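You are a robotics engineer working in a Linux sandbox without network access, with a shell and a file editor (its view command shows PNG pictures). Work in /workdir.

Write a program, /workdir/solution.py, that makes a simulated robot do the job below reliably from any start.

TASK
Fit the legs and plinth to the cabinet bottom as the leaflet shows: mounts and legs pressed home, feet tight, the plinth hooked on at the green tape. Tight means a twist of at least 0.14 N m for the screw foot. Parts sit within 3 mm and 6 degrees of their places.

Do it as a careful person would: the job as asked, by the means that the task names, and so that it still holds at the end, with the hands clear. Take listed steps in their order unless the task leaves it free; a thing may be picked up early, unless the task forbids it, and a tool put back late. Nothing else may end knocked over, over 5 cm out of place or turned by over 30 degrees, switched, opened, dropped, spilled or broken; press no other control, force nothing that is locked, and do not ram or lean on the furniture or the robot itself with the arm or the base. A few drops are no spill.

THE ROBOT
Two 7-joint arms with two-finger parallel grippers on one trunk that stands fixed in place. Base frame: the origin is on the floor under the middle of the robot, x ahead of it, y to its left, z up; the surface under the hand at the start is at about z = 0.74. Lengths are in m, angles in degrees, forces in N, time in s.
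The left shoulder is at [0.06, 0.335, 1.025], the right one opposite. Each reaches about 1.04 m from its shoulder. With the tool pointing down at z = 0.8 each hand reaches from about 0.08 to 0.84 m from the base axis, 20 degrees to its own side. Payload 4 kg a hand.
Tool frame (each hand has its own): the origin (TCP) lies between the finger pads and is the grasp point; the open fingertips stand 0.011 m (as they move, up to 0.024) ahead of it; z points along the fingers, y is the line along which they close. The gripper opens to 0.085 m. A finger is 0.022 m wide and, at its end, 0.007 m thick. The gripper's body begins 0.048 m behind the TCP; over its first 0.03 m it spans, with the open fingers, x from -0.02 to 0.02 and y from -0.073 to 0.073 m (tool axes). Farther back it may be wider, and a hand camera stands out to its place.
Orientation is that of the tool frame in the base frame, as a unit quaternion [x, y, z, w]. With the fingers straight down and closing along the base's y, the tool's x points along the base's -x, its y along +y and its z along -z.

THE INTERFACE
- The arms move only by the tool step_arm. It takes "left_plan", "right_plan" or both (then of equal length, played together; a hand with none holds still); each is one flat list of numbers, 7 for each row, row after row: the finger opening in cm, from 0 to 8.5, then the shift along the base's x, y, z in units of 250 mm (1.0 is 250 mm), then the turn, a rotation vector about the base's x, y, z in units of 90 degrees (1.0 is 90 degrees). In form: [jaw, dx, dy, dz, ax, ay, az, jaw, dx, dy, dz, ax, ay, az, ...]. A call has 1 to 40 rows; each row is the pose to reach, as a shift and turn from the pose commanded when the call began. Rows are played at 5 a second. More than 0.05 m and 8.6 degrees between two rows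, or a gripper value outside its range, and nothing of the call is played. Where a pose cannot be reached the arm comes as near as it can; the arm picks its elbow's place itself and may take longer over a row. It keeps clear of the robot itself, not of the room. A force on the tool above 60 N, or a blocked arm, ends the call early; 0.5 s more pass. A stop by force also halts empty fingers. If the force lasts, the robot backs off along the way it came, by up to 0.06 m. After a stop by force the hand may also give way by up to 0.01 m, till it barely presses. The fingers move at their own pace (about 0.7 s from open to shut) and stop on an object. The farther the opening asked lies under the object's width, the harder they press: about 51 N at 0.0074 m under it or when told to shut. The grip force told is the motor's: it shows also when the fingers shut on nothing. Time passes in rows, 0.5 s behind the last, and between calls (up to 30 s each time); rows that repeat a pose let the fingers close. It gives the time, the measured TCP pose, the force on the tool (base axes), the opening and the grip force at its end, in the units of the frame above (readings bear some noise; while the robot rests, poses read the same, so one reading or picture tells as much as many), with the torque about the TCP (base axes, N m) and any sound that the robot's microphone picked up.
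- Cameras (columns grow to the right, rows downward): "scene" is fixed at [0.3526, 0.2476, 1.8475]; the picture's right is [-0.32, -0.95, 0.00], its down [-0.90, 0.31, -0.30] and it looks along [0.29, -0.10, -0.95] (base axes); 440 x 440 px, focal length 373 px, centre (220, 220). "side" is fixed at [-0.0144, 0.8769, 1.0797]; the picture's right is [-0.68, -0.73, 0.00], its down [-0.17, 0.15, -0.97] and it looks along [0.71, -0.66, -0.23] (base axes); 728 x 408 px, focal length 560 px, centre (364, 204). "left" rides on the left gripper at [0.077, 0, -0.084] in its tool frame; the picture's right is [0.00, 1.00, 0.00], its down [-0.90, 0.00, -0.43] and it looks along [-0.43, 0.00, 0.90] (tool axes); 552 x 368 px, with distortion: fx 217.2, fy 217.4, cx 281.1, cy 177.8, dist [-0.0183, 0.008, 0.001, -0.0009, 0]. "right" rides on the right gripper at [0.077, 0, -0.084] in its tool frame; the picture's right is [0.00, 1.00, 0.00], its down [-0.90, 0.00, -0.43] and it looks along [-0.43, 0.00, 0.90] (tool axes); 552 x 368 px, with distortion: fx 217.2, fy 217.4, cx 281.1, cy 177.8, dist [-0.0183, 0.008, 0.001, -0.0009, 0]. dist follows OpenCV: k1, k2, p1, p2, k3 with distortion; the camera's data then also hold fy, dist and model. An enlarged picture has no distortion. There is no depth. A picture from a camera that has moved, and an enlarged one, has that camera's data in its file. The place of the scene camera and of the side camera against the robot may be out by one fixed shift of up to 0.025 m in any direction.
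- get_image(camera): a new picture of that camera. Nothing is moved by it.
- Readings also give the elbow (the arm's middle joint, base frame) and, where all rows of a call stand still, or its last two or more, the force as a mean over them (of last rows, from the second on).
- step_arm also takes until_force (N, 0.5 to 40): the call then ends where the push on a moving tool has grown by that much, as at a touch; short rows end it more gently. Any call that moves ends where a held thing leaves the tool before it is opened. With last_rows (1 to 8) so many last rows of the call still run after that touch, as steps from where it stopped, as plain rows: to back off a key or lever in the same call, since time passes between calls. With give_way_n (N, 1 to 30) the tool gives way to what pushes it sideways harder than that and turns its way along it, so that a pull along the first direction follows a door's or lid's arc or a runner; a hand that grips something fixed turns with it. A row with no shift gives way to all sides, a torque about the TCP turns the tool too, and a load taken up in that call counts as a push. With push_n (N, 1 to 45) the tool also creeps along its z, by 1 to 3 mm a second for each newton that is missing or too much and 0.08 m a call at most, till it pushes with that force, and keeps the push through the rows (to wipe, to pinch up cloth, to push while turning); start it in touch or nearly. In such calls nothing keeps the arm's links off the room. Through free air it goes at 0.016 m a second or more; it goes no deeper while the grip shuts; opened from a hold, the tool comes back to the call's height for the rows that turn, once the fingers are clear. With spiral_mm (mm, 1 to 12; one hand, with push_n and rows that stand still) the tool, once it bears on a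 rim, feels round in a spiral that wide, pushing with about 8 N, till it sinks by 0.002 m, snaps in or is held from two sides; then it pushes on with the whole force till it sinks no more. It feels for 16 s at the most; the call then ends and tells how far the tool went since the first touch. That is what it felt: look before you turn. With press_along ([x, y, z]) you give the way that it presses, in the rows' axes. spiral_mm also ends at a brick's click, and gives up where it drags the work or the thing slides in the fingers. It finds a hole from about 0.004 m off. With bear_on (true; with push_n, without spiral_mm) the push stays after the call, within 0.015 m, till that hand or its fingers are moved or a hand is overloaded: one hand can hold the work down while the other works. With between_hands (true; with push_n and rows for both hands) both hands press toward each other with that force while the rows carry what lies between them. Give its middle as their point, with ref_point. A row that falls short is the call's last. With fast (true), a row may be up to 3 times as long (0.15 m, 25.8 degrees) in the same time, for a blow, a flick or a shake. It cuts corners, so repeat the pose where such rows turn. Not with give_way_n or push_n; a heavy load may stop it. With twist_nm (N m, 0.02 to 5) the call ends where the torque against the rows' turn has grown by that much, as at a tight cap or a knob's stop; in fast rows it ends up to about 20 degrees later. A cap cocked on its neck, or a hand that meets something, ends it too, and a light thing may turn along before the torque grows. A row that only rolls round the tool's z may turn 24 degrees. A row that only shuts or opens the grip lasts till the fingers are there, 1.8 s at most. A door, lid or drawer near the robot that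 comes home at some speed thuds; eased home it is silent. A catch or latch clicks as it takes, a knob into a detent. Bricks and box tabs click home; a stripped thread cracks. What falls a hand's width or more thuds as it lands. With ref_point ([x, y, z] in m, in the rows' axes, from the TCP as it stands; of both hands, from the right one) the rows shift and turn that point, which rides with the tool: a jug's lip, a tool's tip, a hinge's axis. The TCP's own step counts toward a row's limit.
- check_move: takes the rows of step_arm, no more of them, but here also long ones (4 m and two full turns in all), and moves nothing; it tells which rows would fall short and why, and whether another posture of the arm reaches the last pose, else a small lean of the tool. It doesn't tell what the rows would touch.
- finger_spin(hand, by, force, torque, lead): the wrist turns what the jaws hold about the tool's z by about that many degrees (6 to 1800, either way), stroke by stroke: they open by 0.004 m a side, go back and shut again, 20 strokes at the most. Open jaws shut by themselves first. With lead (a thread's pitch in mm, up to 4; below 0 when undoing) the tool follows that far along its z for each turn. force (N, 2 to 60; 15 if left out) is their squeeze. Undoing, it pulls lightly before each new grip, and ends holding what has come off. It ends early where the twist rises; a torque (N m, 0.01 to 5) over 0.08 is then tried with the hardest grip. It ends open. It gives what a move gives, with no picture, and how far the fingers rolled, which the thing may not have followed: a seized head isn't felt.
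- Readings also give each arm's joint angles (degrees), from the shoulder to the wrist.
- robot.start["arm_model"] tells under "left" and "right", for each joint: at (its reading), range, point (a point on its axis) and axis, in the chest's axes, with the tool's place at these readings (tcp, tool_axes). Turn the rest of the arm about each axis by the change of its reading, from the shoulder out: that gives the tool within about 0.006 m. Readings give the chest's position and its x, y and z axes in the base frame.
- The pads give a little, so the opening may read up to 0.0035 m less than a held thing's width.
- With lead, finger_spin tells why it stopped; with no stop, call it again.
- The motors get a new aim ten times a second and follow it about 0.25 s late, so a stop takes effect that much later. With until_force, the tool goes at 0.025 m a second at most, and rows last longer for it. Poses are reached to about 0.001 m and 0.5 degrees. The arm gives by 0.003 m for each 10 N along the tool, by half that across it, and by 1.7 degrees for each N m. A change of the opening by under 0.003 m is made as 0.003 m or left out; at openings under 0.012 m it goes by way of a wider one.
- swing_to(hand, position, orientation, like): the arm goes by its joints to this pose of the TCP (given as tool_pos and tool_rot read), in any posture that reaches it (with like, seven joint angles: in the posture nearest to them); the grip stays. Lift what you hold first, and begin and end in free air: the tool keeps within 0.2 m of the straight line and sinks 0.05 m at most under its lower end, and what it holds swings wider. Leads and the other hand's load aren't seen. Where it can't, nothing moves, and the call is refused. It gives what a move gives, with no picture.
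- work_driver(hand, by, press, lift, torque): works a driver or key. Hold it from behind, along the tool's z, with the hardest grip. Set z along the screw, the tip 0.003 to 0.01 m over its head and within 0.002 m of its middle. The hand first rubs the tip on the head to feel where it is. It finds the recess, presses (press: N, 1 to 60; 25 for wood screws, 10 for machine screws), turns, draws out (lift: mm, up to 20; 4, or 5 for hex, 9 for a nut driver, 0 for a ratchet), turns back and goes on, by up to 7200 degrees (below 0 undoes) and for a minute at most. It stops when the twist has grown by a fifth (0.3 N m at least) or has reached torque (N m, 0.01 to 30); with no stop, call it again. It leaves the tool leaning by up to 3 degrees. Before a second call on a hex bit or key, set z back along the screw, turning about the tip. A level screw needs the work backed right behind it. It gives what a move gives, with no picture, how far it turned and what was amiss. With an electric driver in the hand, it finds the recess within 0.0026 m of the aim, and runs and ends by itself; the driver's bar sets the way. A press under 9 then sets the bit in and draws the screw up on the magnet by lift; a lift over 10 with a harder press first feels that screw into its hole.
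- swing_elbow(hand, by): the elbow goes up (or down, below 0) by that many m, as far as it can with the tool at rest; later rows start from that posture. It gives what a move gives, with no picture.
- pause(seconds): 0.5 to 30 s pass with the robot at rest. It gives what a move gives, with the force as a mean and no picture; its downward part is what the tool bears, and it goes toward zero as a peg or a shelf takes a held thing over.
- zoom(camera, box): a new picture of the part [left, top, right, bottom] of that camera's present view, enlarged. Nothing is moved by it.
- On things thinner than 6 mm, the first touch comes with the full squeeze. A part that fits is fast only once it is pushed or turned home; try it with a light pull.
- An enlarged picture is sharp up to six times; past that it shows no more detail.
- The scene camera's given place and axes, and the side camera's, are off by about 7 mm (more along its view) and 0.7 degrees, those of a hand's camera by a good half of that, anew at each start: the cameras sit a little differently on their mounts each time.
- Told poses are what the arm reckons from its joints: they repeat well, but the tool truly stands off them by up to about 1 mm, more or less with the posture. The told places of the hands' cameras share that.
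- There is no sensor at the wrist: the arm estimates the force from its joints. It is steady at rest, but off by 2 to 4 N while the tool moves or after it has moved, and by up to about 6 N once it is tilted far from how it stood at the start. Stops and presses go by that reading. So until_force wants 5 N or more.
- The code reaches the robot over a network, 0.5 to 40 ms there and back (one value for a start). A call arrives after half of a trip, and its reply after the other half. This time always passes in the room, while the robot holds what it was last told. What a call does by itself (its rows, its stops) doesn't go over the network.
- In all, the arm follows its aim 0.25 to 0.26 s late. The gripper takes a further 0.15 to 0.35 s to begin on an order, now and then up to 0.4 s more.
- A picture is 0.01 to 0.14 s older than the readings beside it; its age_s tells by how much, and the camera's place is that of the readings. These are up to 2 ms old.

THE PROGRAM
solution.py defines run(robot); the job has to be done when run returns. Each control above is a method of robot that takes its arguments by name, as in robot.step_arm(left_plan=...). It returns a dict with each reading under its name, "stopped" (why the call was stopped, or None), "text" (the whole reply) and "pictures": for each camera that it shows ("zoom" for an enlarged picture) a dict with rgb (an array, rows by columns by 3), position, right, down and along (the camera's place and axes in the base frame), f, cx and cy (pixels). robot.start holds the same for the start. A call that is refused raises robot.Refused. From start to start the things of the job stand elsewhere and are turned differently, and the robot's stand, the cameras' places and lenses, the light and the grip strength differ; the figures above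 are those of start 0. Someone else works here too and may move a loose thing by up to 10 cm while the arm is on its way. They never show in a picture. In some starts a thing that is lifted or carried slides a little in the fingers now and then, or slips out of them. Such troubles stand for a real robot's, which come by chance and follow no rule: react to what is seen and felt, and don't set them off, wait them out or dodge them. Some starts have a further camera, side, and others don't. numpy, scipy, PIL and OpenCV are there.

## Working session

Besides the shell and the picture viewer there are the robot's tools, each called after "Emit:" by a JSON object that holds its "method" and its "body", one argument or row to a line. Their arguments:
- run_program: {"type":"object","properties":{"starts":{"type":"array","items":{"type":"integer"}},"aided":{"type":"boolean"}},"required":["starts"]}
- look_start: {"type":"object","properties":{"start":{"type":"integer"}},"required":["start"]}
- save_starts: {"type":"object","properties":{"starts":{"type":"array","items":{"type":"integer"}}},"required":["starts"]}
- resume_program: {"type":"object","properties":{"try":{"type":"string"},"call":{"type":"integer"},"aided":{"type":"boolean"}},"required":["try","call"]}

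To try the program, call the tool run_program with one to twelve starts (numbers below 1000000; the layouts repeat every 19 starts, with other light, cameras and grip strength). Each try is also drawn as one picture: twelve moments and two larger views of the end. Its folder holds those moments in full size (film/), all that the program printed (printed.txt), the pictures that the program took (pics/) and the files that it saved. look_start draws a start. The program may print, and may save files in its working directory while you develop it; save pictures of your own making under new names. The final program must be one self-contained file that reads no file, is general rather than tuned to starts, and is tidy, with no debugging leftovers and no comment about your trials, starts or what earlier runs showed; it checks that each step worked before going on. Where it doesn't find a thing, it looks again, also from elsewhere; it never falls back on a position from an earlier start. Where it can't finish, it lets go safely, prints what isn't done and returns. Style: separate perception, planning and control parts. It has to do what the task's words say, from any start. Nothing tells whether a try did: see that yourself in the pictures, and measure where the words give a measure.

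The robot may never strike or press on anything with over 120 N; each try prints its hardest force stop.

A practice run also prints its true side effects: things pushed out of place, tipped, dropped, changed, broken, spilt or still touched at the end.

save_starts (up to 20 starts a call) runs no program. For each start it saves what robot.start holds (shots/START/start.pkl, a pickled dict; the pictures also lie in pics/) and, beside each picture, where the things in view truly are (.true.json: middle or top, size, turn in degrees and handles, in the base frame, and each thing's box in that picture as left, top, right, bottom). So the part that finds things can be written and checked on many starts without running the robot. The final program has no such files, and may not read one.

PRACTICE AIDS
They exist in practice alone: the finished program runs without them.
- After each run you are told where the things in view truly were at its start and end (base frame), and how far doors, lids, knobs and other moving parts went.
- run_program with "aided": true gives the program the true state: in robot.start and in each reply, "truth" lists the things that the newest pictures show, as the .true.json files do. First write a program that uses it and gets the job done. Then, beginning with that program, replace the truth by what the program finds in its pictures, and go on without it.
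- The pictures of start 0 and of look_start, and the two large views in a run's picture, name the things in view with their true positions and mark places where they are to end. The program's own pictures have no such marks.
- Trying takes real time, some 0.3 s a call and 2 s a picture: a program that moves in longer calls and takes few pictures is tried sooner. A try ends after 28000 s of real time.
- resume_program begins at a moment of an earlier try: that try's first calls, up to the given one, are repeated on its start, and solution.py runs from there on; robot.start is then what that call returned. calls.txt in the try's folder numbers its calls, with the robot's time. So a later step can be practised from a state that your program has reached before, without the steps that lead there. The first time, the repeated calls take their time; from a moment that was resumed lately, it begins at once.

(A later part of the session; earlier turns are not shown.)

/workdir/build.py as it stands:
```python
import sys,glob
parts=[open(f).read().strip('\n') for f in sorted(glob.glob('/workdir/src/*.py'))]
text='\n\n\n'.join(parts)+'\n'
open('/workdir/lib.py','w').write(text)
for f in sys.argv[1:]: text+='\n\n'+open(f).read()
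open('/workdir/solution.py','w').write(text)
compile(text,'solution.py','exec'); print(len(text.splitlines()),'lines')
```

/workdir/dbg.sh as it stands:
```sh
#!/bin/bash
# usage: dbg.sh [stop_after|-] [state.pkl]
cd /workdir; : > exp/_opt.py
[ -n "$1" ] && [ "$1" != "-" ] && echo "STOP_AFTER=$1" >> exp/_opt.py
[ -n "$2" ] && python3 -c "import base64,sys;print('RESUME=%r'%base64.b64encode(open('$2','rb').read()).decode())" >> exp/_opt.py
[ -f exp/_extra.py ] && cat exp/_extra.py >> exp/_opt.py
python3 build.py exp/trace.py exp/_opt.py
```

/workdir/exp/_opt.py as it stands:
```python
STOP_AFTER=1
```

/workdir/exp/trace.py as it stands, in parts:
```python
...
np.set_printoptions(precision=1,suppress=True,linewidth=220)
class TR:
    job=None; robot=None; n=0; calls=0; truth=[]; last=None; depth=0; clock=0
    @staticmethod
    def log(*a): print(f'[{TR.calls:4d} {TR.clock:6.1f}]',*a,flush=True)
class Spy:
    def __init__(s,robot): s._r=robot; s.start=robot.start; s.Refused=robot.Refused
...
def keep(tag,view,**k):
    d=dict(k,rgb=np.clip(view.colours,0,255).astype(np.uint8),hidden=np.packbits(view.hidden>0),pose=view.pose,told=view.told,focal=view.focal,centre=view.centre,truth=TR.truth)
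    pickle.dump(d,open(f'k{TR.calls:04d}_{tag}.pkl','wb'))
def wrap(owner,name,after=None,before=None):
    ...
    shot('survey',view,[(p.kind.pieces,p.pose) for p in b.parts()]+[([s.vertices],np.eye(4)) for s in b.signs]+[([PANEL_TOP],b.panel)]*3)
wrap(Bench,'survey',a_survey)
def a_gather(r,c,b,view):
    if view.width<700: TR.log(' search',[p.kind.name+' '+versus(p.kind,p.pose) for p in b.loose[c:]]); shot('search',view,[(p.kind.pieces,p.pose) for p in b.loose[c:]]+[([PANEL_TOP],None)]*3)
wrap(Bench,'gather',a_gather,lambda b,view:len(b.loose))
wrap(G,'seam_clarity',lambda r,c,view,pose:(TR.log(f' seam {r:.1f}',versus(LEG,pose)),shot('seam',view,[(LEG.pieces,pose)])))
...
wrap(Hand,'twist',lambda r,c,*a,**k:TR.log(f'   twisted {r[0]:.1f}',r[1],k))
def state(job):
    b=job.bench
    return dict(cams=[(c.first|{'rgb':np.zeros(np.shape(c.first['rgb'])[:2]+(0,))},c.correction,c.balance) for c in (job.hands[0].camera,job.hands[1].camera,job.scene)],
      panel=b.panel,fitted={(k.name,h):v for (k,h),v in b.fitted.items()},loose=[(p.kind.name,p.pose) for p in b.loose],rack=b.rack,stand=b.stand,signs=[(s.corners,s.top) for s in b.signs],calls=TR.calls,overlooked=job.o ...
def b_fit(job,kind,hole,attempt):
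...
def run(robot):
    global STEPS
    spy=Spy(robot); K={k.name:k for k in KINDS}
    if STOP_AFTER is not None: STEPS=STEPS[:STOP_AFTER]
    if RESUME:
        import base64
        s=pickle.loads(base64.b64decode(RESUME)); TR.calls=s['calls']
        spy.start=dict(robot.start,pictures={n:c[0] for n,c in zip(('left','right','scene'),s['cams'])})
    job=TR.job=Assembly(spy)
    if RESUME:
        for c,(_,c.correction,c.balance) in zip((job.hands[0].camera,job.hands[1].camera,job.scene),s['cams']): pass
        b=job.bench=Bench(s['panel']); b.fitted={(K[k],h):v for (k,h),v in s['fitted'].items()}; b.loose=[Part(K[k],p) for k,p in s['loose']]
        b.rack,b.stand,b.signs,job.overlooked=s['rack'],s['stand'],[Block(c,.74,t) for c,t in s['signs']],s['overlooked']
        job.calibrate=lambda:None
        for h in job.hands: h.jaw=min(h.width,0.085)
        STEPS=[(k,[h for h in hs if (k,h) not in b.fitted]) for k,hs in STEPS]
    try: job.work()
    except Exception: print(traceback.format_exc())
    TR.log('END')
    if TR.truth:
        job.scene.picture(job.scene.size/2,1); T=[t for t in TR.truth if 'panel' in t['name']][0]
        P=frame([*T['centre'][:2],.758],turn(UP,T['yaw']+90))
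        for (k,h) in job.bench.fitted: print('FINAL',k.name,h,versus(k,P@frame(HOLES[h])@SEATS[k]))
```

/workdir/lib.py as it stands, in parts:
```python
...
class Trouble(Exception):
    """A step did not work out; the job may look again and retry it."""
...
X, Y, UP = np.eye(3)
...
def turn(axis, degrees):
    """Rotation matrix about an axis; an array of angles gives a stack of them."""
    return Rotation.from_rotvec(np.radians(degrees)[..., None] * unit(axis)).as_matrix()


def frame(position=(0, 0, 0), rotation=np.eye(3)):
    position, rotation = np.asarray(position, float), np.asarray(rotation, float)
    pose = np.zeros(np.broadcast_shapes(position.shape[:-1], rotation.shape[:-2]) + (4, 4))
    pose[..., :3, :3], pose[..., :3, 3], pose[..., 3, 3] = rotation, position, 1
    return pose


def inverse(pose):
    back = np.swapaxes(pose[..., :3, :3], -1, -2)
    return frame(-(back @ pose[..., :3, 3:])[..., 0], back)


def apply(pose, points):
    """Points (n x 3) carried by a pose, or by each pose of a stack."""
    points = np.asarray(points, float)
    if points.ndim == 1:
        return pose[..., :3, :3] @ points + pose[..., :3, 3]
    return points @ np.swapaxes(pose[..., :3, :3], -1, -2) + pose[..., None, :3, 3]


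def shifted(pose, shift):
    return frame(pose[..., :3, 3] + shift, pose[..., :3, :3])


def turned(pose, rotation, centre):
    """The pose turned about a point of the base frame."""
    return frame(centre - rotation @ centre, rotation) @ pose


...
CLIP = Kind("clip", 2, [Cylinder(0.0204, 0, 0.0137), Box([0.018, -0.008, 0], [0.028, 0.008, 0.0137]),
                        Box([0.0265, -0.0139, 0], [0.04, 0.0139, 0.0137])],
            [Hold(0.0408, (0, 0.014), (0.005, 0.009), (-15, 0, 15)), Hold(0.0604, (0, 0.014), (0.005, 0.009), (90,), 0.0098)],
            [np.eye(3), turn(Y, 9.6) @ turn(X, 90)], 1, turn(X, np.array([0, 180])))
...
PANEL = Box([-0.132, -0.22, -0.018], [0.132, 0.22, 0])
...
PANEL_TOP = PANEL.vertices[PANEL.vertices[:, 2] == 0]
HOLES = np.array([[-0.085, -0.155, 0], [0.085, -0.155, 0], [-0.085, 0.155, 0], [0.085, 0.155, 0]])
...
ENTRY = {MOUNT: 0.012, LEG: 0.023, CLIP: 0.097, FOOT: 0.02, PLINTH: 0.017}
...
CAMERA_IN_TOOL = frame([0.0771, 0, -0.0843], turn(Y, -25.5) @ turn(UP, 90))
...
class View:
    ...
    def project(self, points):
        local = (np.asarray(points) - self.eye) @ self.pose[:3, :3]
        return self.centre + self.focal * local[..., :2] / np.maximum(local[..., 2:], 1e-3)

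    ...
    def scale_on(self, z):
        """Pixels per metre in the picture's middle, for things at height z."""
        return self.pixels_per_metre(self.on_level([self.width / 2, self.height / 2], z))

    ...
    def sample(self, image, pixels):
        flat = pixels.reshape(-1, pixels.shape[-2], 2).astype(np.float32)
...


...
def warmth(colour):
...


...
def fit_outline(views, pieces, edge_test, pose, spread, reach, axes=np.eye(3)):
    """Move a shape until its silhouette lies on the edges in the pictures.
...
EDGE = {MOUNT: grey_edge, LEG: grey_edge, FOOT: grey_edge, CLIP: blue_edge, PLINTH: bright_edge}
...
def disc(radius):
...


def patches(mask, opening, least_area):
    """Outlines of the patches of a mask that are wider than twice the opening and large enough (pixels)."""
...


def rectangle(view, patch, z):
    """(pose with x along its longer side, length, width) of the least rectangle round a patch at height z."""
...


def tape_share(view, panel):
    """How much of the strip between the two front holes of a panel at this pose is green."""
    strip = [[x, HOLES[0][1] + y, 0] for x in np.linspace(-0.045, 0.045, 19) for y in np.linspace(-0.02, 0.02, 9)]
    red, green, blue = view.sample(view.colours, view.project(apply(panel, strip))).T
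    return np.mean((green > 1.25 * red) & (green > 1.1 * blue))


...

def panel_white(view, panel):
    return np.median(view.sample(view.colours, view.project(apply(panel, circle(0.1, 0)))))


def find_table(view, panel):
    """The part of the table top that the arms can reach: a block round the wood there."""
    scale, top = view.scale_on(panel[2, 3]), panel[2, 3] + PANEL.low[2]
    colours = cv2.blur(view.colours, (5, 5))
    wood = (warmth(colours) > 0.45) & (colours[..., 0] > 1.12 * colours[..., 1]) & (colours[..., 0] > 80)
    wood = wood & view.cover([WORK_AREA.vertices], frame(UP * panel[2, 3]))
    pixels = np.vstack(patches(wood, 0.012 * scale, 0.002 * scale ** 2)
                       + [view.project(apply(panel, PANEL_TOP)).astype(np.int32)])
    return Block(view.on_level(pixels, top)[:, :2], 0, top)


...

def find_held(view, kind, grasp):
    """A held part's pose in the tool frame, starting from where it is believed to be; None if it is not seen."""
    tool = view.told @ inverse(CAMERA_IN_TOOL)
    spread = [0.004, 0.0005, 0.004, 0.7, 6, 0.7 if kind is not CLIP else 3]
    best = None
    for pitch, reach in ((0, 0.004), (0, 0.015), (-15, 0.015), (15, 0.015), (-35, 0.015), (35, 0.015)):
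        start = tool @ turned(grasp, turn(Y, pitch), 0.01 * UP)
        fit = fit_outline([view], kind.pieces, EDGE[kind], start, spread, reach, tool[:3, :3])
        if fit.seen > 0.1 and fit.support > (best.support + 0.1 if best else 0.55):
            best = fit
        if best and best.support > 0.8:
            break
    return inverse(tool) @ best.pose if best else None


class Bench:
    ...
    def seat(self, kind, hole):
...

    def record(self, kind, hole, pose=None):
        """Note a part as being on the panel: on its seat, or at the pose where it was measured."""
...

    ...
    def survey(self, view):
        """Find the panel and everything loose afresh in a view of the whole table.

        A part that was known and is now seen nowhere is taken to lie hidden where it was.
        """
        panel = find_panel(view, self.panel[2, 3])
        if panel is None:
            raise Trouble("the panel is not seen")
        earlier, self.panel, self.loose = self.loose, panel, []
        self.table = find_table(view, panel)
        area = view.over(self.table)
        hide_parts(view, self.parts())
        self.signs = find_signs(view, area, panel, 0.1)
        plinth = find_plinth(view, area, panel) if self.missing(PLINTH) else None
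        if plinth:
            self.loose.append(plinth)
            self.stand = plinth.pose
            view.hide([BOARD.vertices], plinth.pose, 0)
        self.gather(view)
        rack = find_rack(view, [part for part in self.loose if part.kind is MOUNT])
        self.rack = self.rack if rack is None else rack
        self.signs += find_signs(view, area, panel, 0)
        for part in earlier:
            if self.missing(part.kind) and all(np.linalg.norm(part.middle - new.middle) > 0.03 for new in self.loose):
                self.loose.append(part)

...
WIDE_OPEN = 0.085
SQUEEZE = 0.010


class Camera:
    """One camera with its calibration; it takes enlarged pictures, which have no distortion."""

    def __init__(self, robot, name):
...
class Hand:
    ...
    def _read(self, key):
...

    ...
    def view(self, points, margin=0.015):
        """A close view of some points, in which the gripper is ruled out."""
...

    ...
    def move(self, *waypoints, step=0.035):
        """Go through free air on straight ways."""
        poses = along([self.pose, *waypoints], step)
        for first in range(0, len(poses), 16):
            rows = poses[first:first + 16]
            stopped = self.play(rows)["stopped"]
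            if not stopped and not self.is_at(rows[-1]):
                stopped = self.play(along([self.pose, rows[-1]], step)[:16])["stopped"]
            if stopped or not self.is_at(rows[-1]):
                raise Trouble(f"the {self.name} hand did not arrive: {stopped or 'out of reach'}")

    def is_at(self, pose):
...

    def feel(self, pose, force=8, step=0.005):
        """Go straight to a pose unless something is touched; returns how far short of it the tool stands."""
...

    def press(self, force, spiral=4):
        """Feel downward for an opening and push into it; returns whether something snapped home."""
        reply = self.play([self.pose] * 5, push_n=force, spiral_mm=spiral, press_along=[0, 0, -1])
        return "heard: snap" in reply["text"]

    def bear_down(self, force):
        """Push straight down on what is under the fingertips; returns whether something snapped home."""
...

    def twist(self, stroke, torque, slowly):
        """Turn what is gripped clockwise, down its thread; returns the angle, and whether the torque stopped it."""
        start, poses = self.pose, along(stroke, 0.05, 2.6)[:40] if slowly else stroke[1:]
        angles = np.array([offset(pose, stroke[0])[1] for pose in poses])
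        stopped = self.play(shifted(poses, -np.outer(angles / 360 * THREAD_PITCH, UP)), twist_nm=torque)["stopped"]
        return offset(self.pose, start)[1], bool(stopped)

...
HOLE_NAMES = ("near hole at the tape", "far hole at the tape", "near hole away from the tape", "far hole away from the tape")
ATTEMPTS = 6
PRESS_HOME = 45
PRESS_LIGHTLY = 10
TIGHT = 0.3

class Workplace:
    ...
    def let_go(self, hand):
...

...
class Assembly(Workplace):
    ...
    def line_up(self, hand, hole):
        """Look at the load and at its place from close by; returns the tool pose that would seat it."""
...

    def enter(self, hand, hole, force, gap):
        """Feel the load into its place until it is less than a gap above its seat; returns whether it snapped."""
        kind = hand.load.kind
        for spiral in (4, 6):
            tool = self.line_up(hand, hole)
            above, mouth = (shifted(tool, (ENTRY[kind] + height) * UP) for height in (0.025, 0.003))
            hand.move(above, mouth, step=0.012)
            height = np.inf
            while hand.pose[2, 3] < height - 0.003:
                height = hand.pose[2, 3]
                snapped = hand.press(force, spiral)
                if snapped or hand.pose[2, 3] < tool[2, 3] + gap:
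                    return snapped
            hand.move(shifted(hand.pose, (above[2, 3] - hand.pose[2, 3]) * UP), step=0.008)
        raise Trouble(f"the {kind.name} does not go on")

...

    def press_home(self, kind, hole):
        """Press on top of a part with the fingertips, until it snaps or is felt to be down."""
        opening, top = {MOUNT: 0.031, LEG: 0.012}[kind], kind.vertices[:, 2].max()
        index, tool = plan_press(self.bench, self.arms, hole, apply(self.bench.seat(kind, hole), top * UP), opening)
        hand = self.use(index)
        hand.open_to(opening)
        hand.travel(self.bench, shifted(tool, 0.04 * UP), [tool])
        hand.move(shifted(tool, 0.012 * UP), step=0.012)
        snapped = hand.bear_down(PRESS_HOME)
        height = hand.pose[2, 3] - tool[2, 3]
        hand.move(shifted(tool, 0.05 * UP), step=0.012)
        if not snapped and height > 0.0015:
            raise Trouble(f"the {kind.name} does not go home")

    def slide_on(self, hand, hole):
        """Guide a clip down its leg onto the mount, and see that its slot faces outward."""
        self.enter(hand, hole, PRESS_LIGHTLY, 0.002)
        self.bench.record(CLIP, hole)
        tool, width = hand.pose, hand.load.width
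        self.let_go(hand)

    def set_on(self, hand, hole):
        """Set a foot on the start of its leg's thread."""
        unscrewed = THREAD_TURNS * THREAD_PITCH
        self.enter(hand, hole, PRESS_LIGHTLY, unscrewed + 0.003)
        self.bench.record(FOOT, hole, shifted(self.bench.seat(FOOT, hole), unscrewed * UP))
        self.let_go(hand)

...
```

View /workdir/view/a.png

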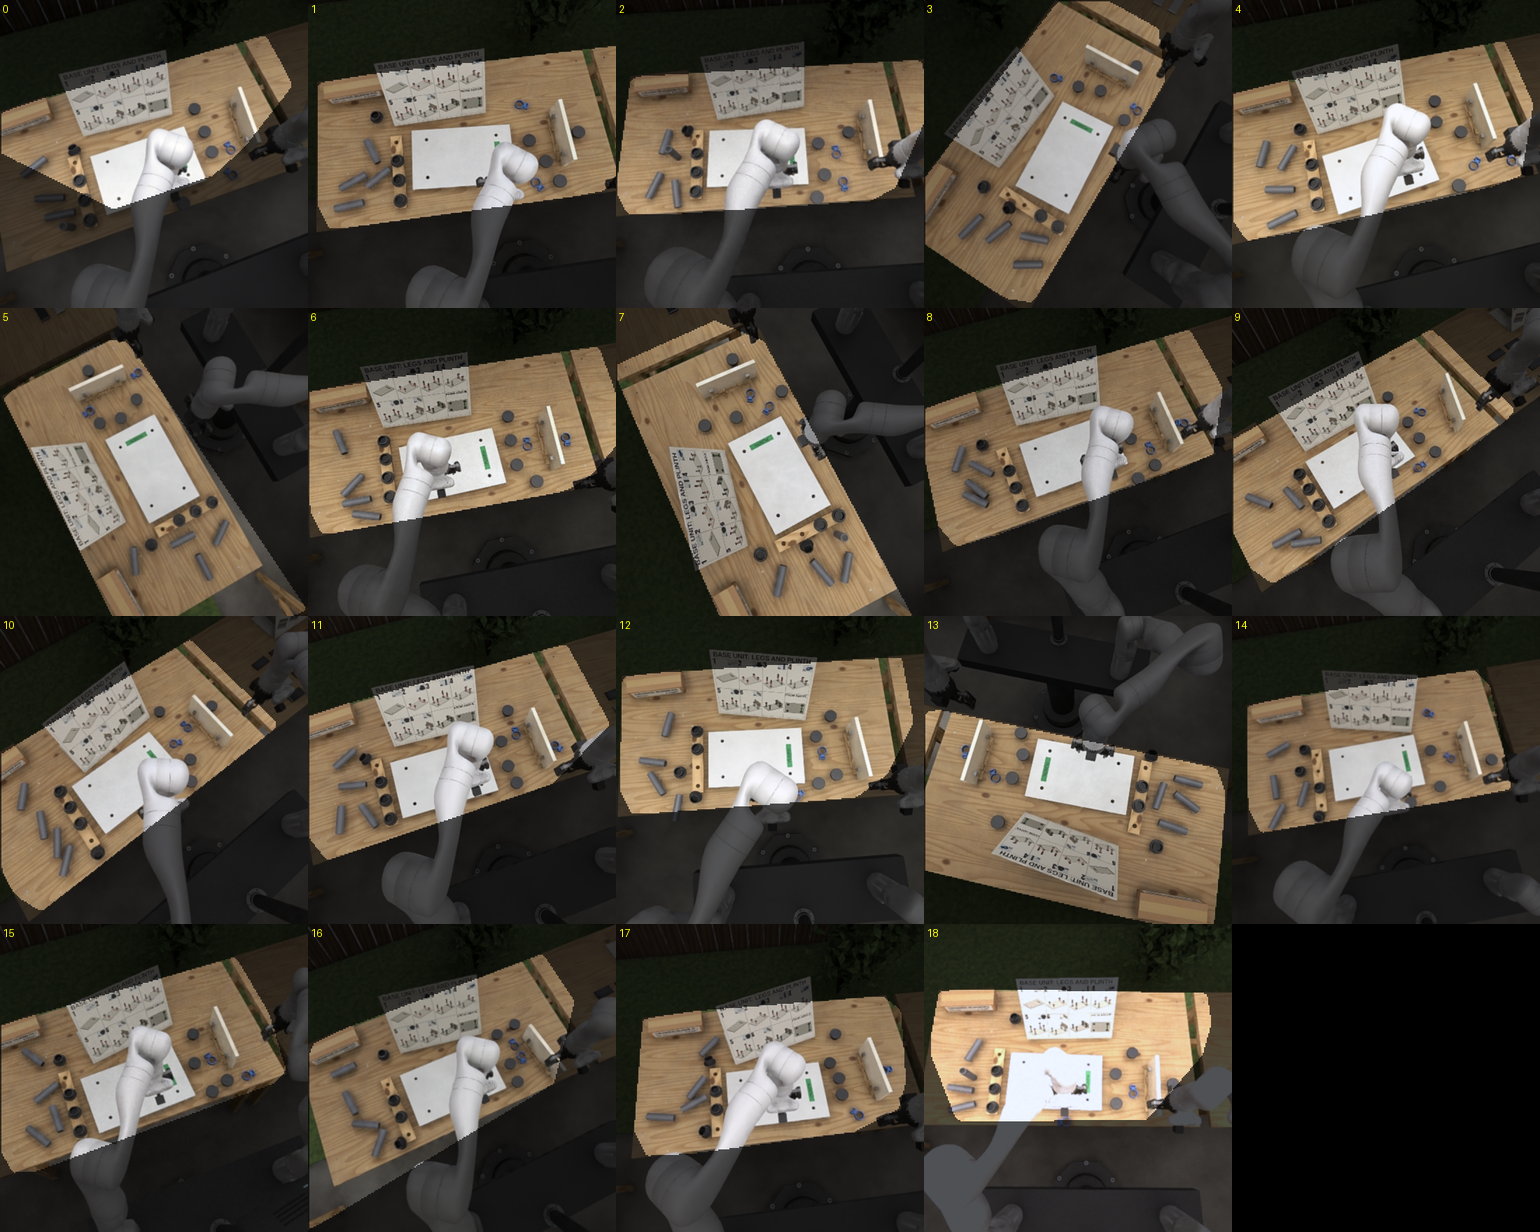

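```bash
cd /workdir && cat > ed.py <<'EOF'
import glob
def sub(a,b,n=1):
    fs=[f for f in glob.glob('/workdir/src/*.py') if a in open(f).read()]
    assert len(fs)==1 or (n==0 and fs),(fs,a)
    for f in fs:
        t=open(f).read(); assert n==0 or t.count(a)==1,(t.count(a),a); open(f,'w').write(t.replace(a,b))
def between(a,b,new):
    fs=[f for f in glob.glob('/workdir/src/*.py') if a in open(f).read()]; assert len(fs)==1,(fs,a)
    t=open(fs[0]).read(); assert t.count(a)==1,a; i=t.index(a); j=t.index(b,i+1) if b else len(t)
    open(fs[0],'w').write(t[:i]+new+t[j:])
EOF
python3 - <<'EOF'
from ed import *
sub('(warmth(colours) > 0.45) & (colours[..., 0] > 1.12 * colours[..., 1])','(warmth(colours) > 0.3) & (colours[..., 0] > 1.08 * colours[..., 1])')
between('def tape_share(','def panel_white(','''def is_green(colour):
    return (colour[..., 1] > 1.25 * colour[..., 0]) & (colour[..., 1] > 1.1 * colour[..., 2])


def tape_share(view, panel):
    """How much of the strip between the two front holes of a panel at this pose is green."""
    strip = [[x, HOLES[0][1] + y, 0] for x in np.linspace(-0.045, 0.045, 19) for y in np.linspace(-0.02, 0.02, 9)]
    return np.mean(is_green(view.sample(view.colours, view.project(apply(panel, strip)))))


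def find_panel(view, z):
    """Pose of the panel's top at height z, with the green tape on its -y side; None if it is not seen."""
    whiteness, scale = cv2.blur(view.colours.min(axis=2), (3, 3)), view.scale_on(z)
    white = np.percentile(whiteness, 98.5)
    tape = cv2.dilate((is_green(view.colours) & (view.colours[..., 1] > 0.55 * white)).astype(np.uint8), disc(0.006 * scale))
    for share in (0.8, 0.7, 0.88, 0.6):
        for patch in patches((whiteness > share * white) | tape, 0.008 * scale, 0.04 * scale ** 2):
            pose, length, width = rectangle(view, patch, z)
            pose = max((pose @ frame(rotation=turn(UP, angle)) for angle in (90, -90)), key=lambda p: tape_share(view, p))
            if np.allclose([width, length], 2 * PANEL.high[:2], rtol=0.1) and tape_share(view, pose) > 0.05:
                return track_panel(view, pose)
    return None


def track_panel(view, pose):
    """The panel's pose from its edges, if it lies close by the given one; else None."""
    fit = fit_outline([view], [PANEL_TOP], bright_edge, pose, [0.01, 0.01, 0, 0, 0, 3], 0.012)
    return fit.pose if fit.support > 0.6 else None


''')
sub('''        panel = find_panel(view, self.panel[2, 3])
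        if panel is None:
''','''        panel = find_panel(view, self.panel[2, 3])
        panel = track_panel(view, self.panel) if panel is None else panel
        if panel is None:
''')
between('def find_held(',None,'''def find_held(view, kind, grasp):
    """A held part's pose in the tool frame, starting from where it is believed to be; None if it is not seen."""
    tool, best = view.told @ inverse(CAMERA_IN_TOOL), None
    for pitch, play, reach in ((0, 0.05, 0.003), (0, 6, 0.015), (-15, 6, 0.015), (15, 6, 0.015), (-35, 6, 0.015), (35, 6, 0.015)):
        start = tool @ turned(grasp, turn(Y, pitch), 0.01 * UP)
        spread = [0.004, 0.0005, 0.004, 0.2, play, 3 if kind is CLIP else 0.2]
        fit = fit_outline([view], kind.pieces, EDGE[kind], start, spread, reach, tool[:3, :3])
        if fit.seen > 0.1 and fit.support > (best.support + 0.1 if best else 0.55):
            best = fit
        if best and best.support > 0.85:
            break
    return inverse(tool) @ best.pose if best else None
''')
sub('''            if not stopped and not self.is_at(rows[-1]):
''','''            if not self.is_at(rows[-1]) and (not stopped or "left the tool" in stopped):
''')
between('    def press(self','    def twist(','''    def seek(self, radius):
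        """Feel round in a spiral (radius in mm) until what is held sinks into an opening."""
        self.play([self.pose] * 5, push_n=PRESS_LIGHTLY, spiral_mm=radius, press_along=[0, 0, -1])

    def press(self):
        """Push firmly straight down and ease off again; returns whether something snapped home."""
        free = self._read("wrist_force")
        text = self.play([self.pose] * 12, push_n=PRESS_HOME, press_along=[0, 0, -1])["text"]
        if SNAP not in text:
            text = self.play([shifted(self.pose, -0.0003 * row * UP) for row in range(1, 9)])["text"]
        axes = self.pose[:3, :3]
        give = axes @ (COMPLIANCE * (axes.T @ (self._read("wrist_force") - free)))
        return SNAP in text + self.play([shifted(self.pose, share * give) for share in (0.5, 1)])["text"]

''')
sub('SQUEEZE = 0.010\n','''SQUEEZE = 0.010
COMPLIANCE = np.array([0.00015, 0.00015, 0.0003])
PRESS_HOME = 45
PRESS_LIGHTLY = 10
SNAP = "heard: snap"
''')
sub('''ATTEMPTS = 6
PRESS_HOME = 45
PRESS_LIGHTLY = 10
''','ATTEMPTS = 6\n')
between('    def enter(self','    def press_home(','''    def enter(self, hand, hole, gap):
        """Feel the load into its place until it is less than a gap above its seat."""
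        kind = hand.load.kind
        for radius in (3, 5):
            tool = self.line_up(hand, hole)
            above, mouth = (shifted(tool, (ENTRY[kind] + height) * UP) for height in (0.025, 0.005))
            hand.move(above, mouth, step=0.012)
            height, goal = np.inf, tool[2, 3] + gap
            while hand.pose[2, 3] < height - 0.003:
                height = hand.pose[2, 3]
                hand.feel(shifted(hand.pose, (goal - 0.005 - height) * UP), 7, 0.003)
                if hand.pose[2, 3] > goal:
                    hand.seek(radius)
                if hand.pose[2, 3] < goal:
                    return
            hand.move(shifted(hand.pose, (above[2, 3] - hand.pose[2, 3]) * UP), step=0.008)
        raise Trouble(f"the {kind.name} does not go on")

    def push_in(self, hand, hole):
        """Press a mount into its hole or a leg into its mount, until it snaps home."""
        kind = hand.load.kind
        self.enter(hand, hole, ENTRY[kind] / 2 + 0.001)
        snapped = hand.press()
        self.bench.record(kind, hole)
        self.let_go(hand)
        if not snapped:
            self.press_home(kind, hole)

''')
sub('snapped = hand.bear_down(PRESS_HOME)','snapped = hand.press()')
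sub('self.enter(hand, hole, PRESS_LIGHTLY, 0.002)','self.enter(hand, hole, 0.003)')
sub('self.enter(hand, hole, PRESS_LIGHTLY, unscrewed + 0.003)','self.enter(hand, hole, unscrewed + 0.003)')
EOF
python3 - <<'EOF'
t=open('/workdir/exp/trace.py').read()
t=t.replace("wrap(Bench,'survey',a_survey)","wrap(Bench,'survey',a_survey,lambda b,view:keep('survey',view,state=bstate(b)) if len(b.fitted)%3==0 else None)")
t=t.replace("wrap(Bench,'gather',a_gather,lambda b,view:len(b.loose))","wrap(Bench,'gather',a_gather,lambda b,view:(view.width<700 and keep('search',view,state=bstate(b),table=b.table.corners),len(b.loose))[1])")
t=t.replace('''def state(job):
    b=job.bench
    return dict(cams=[(c.first|{'rgb':np.zeros(np.shape(c.first['rgb'])[:2]+(0,))},c.correction,c.balance) for c in (job.hands[0].camera,job.hands[1].camera,job.scene)],
      panel=b.panel,fitted={(k.name,h):v for (k,h),v in b.fitted.items()},loose=[(p.kind.name,p.pose) for p in b.loose],rack=b.rack,stand=b.stand,signs=[(s.corners,s.top) for s in b.signs],calls=TR.calls,overlooked=job.overlooked)''','''def bstate(b): return dict(panel=b.panel,fitted={(k.name,h):v for (k,h),v in b.fitted.items()},loose=[(p.kind.name,p.pose) for p in b.loose],rack=b.rack,stand=b.stand,signs=[(s.corners,s.top) for s in b.signs])
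def state(job):
    return dict(bstate(job.bench),cams=[(c.first|{'rgb':np.zeros(np.shape(c.first['rgb'])[:2]+(0,))},c.correction,c.balance) for c in (job.hands[0].camera,job.hands[1].camera,job.scene)],calls=TR.calls,overlooked=job.overlooked)''')
# the log goes to a file; only troubles and the final state are printed
t=t.replace("def log(*a): print(f'[{TR.calls:4d} {TR.clock:6.1f}]',*a,flush=True)","def log(*a):\n        with open('log.txt','a') as f: _print(f'[{TR.calls:4d} {TR.clock:6.1f}]',*a,file=f)")
t=t.replace("class TR:","_print=print\ndef print(*a): TR.log('!!',*a); _print(f'[{TR.calls}]',*a)\nclass TR:")
t=t.replace("print('FINAL',","TR.log('FINAL',")
open('/workdir/exp/trace.py','w').write(t)
EOF
./dbg.sh
```

```text
2056 lines
```

Emit:
{"method": "run_program", "body": {
  "starts": [0,1],
  "aided": true
}}

```text
start 0: the program ran to its end; ended at 1797 s after 991 calls; force stops 0; side effects: none; picture: runs/014_start0/film.png
truly, at the start (base frame, m): cabinet bottom panel middle [0.64, 0.15, 0.749], turned -90.0 degrees; plinth clip middle [0.5, -0.183, 0.747], turned 33.0 degrees; plinth clip middle [0.61, -0.228, 0.747], turned 9.0 degrees; plinth board middle [0.695, -0.312, 0.808], turned -97.0 degrees; leg mount middle [0.51, 0.44, 0.764], turned -90.0 degrees; cabinet leg middle [0.509, 0.519, 0.8], turned -142.0 degrees; screw foot middle [0.449, 0.06, 0.756], turned 10.0 degrees; leg mount middle [0.596, 0.44, 0.764], turned -90.0 degrees; cabinet leg middle [0.571, 0.549, 0.756], turned -98.0 degrees; screw foot middle [0.615, -0.139, 0.756], turned -71.0 degrees; leg mount middle [0.682, 0.44, 0.764], turned -90.0 degrees; cabinet leg middle [0.652, 0.574, 0.756], turned 74.0 degrees; screw foot middle [0.714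, -0.146, 0.756], turned 179.0 degrees; leg mount middle [0.823, 0.429, 0.76], turned -95.0 degrees; cabinet leg middle [0.807, 0.61, 0.756], turned 113.0 degrees; screw foot middle [0.835, -0.146, 0.756], turned -127.0 degrees
truly, at the end (base frame, m): cabinet bottom panel middle [0.64, 0.15, 0.749], turned -90.0 degrees; plinth clip middle [0.724, -0.015, 0.793], turned -88.0 degrees; plinth clip middle [0.554, -0.014, 0.793], turned -89.0 degrees; plinth board middle [0.638, -0.049, 0.82], turned -90.0 degrees; leg mount middle [0.554, -0.004, 0.766], turned 78.0 degrees; cabinet leg middle [0.554, -0.004, 0.823], turned -154.0 degrees; screw foot middle [0.554, -0.004, 0.88], turned 10.0 degrees; leg mount middle [0.724, -0.005, 0.766], turned -121.0 degrees; cabinet leg middle [0.555, 0.306, 0.823], turned 70.0 degrees; screw foot middle [0.725, 0.305, 0.88], turned -25.0 degrees; leg mount middle [0.725, 0.305, 0.766], turned -89.0 degrees; cabinet leg middle [0.724, -0.005, 0.823], turned 105.0 degrees; screw foot middle [0.724, -0.005, 0.88], turned -168.0 degrees; leg mount middle [0.555, 0.306, 0.766], turned 153.0 degrees; cabinet leg middle [0.725, 0.305, 0.823], turned 120.0 degrees; screw foot middle [0.555, 0.306, 0.88], turned -111.0 degrees
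[205] Trouble: the fingers did not find the part.
[230] Trouble: the fingers did not find the part.
[256] Trouble: the left hand finds no way.
[283] Trouble: the left hand finds no way.
[344] Trouble: the fingers did not find the part.
[368] Trouble: the fingers did not find the part.
[394] Trouble: the left hand finds no way.
[421] Trouble: the left hand finds no way.

start 1: the program crashed; ended at 18 s after 33 calls; force stops 0; side effects: none; picture: runs/014_start1/film.png
truly, at the start (base frame, m): cabinet bottom panel middle [0.667, 0.307, 0.749], turned -94.0 degrees; plinth clip middle [0.873, 0.005, 0.747], turned -112.0 degrees; plinth clip middle [0.502, 0.008, 0.747], turned -148.0 degrees; plinth board middle [0.694, -0.117, 0.808], turned -90.0 degrees; leg mount middle [0.51, 0.59, 0.764], turned -90.0 degrees; cabinet leg middle [0.519, 0.804, 0.756], turned 95.0 degrees; screw foot middle [0.501, -0.084, 0.756], turned -15.0 degrees; leg mount middle [0.596, 0.59, 0.764], turned -90.0 degrees; cabinet leg middle [0.622, 0.677, 0.756], turned -57.0 degrees; screw foot middle [0.592, -0.043, 0.756], turned 76.0 degrees; leg mount middle [0.682, 0.59, 0.764], turned -90.0 degrees; cabinet leg middle [0.619, 0.785, 0.756], turned 113.0 degrees; screw foot middle [0.694, 0.009, 0.756], turned -95.0 degrees; leg mount middle [0.9, 0.671, 0.76], turned -125.0 degrees; cabinet leg middle [0.741, 0.699, 0.756], turned -158.0 degrees; screw foot middle [0.703, -0.214, 0.756], turned -100.0 degrees
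truly, at the end (base frame, m): cabinet bottom panel middle [0.667, 0.307, 0.749], turned -94.0 degrees; plinth clip middle [0.873, 0.005, 0.747], turned -112.0 degrees; plinth clip middle [0.502, 0.008, 0.747], turned -148.0 degrees; plinth board middle [0.694, -0.117, 0.808], turned -90.0 degrees; leg mount middle [0.51, 0.59, 0.764], turned -90.0 degrees; cabinet leg middle [0.519, 0.804, 0.756], turned 95.0 degrees; screw foot middle [0.501, -0.084, 0.756], turned -15.0 degrees; leg mount middle [0.596, 0.59, 0.764], turned -90.0 degrees; cabinet leg middle [0.622, 0.677, 0.756], turned -57.0 degrees; screw foot middle [0.592, -0.043, 0.756], turned 76.0 degrees; leg mount middle [0.682, 0.59, 0.764], turned -90.0 degrees; cabinet leg middle [0.619, 0.785, 0.756], turned 113.0 degrees; screw foot middle [0.694, 0.009, 0.756], turned -95.0 degrees; leg mount middle [0.9, 0.671, 0.76], turned -125.0 degrees; cabinet leg middle [0.741, 0.699, 0.756], turned -158.0 degrees; screw foot middle [0.703, -0.214, 0.756], turned -100.0 degrees
[7] Trouble: the panel is not seen.
[12] Trouble: the panel is not seen.
[17] Trouble: the panel is not seen.
[22] Trouble: the panel is not seen.
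[27] Trouble: the panel is not seen.
[32] Trouble: the panel is not seen.
[32] Not done: mount at the far hole at the tape; mount at the far hole away from the tape; mount at the near hole at the tape; mount at the near hole away from the tape; leg at the far hole at the tape; leg at the far hole away from the tape; leg at the near hole at the tape; leg at the near hole away from the tape; clip at the far hole at the tape; clip at the near hole at the tape; foot at the far hole at the tape; foot at the far hole away from the tape; foot at the near hole at the tape; foot at the near hole away from the tape; plinth
Traceback (most recent call last):
  File "solution.py", line 2054, in run
    for (k,h) in job.bench.fitted: TR.log('FINAL',k.name,h,versus(k,P@frame(HOLES[h])@SEATS[k]))
                 ^^^^^^^^^^^^^^^^
AttributeError: 'NoneType' object has no attribute 'fitted'
```

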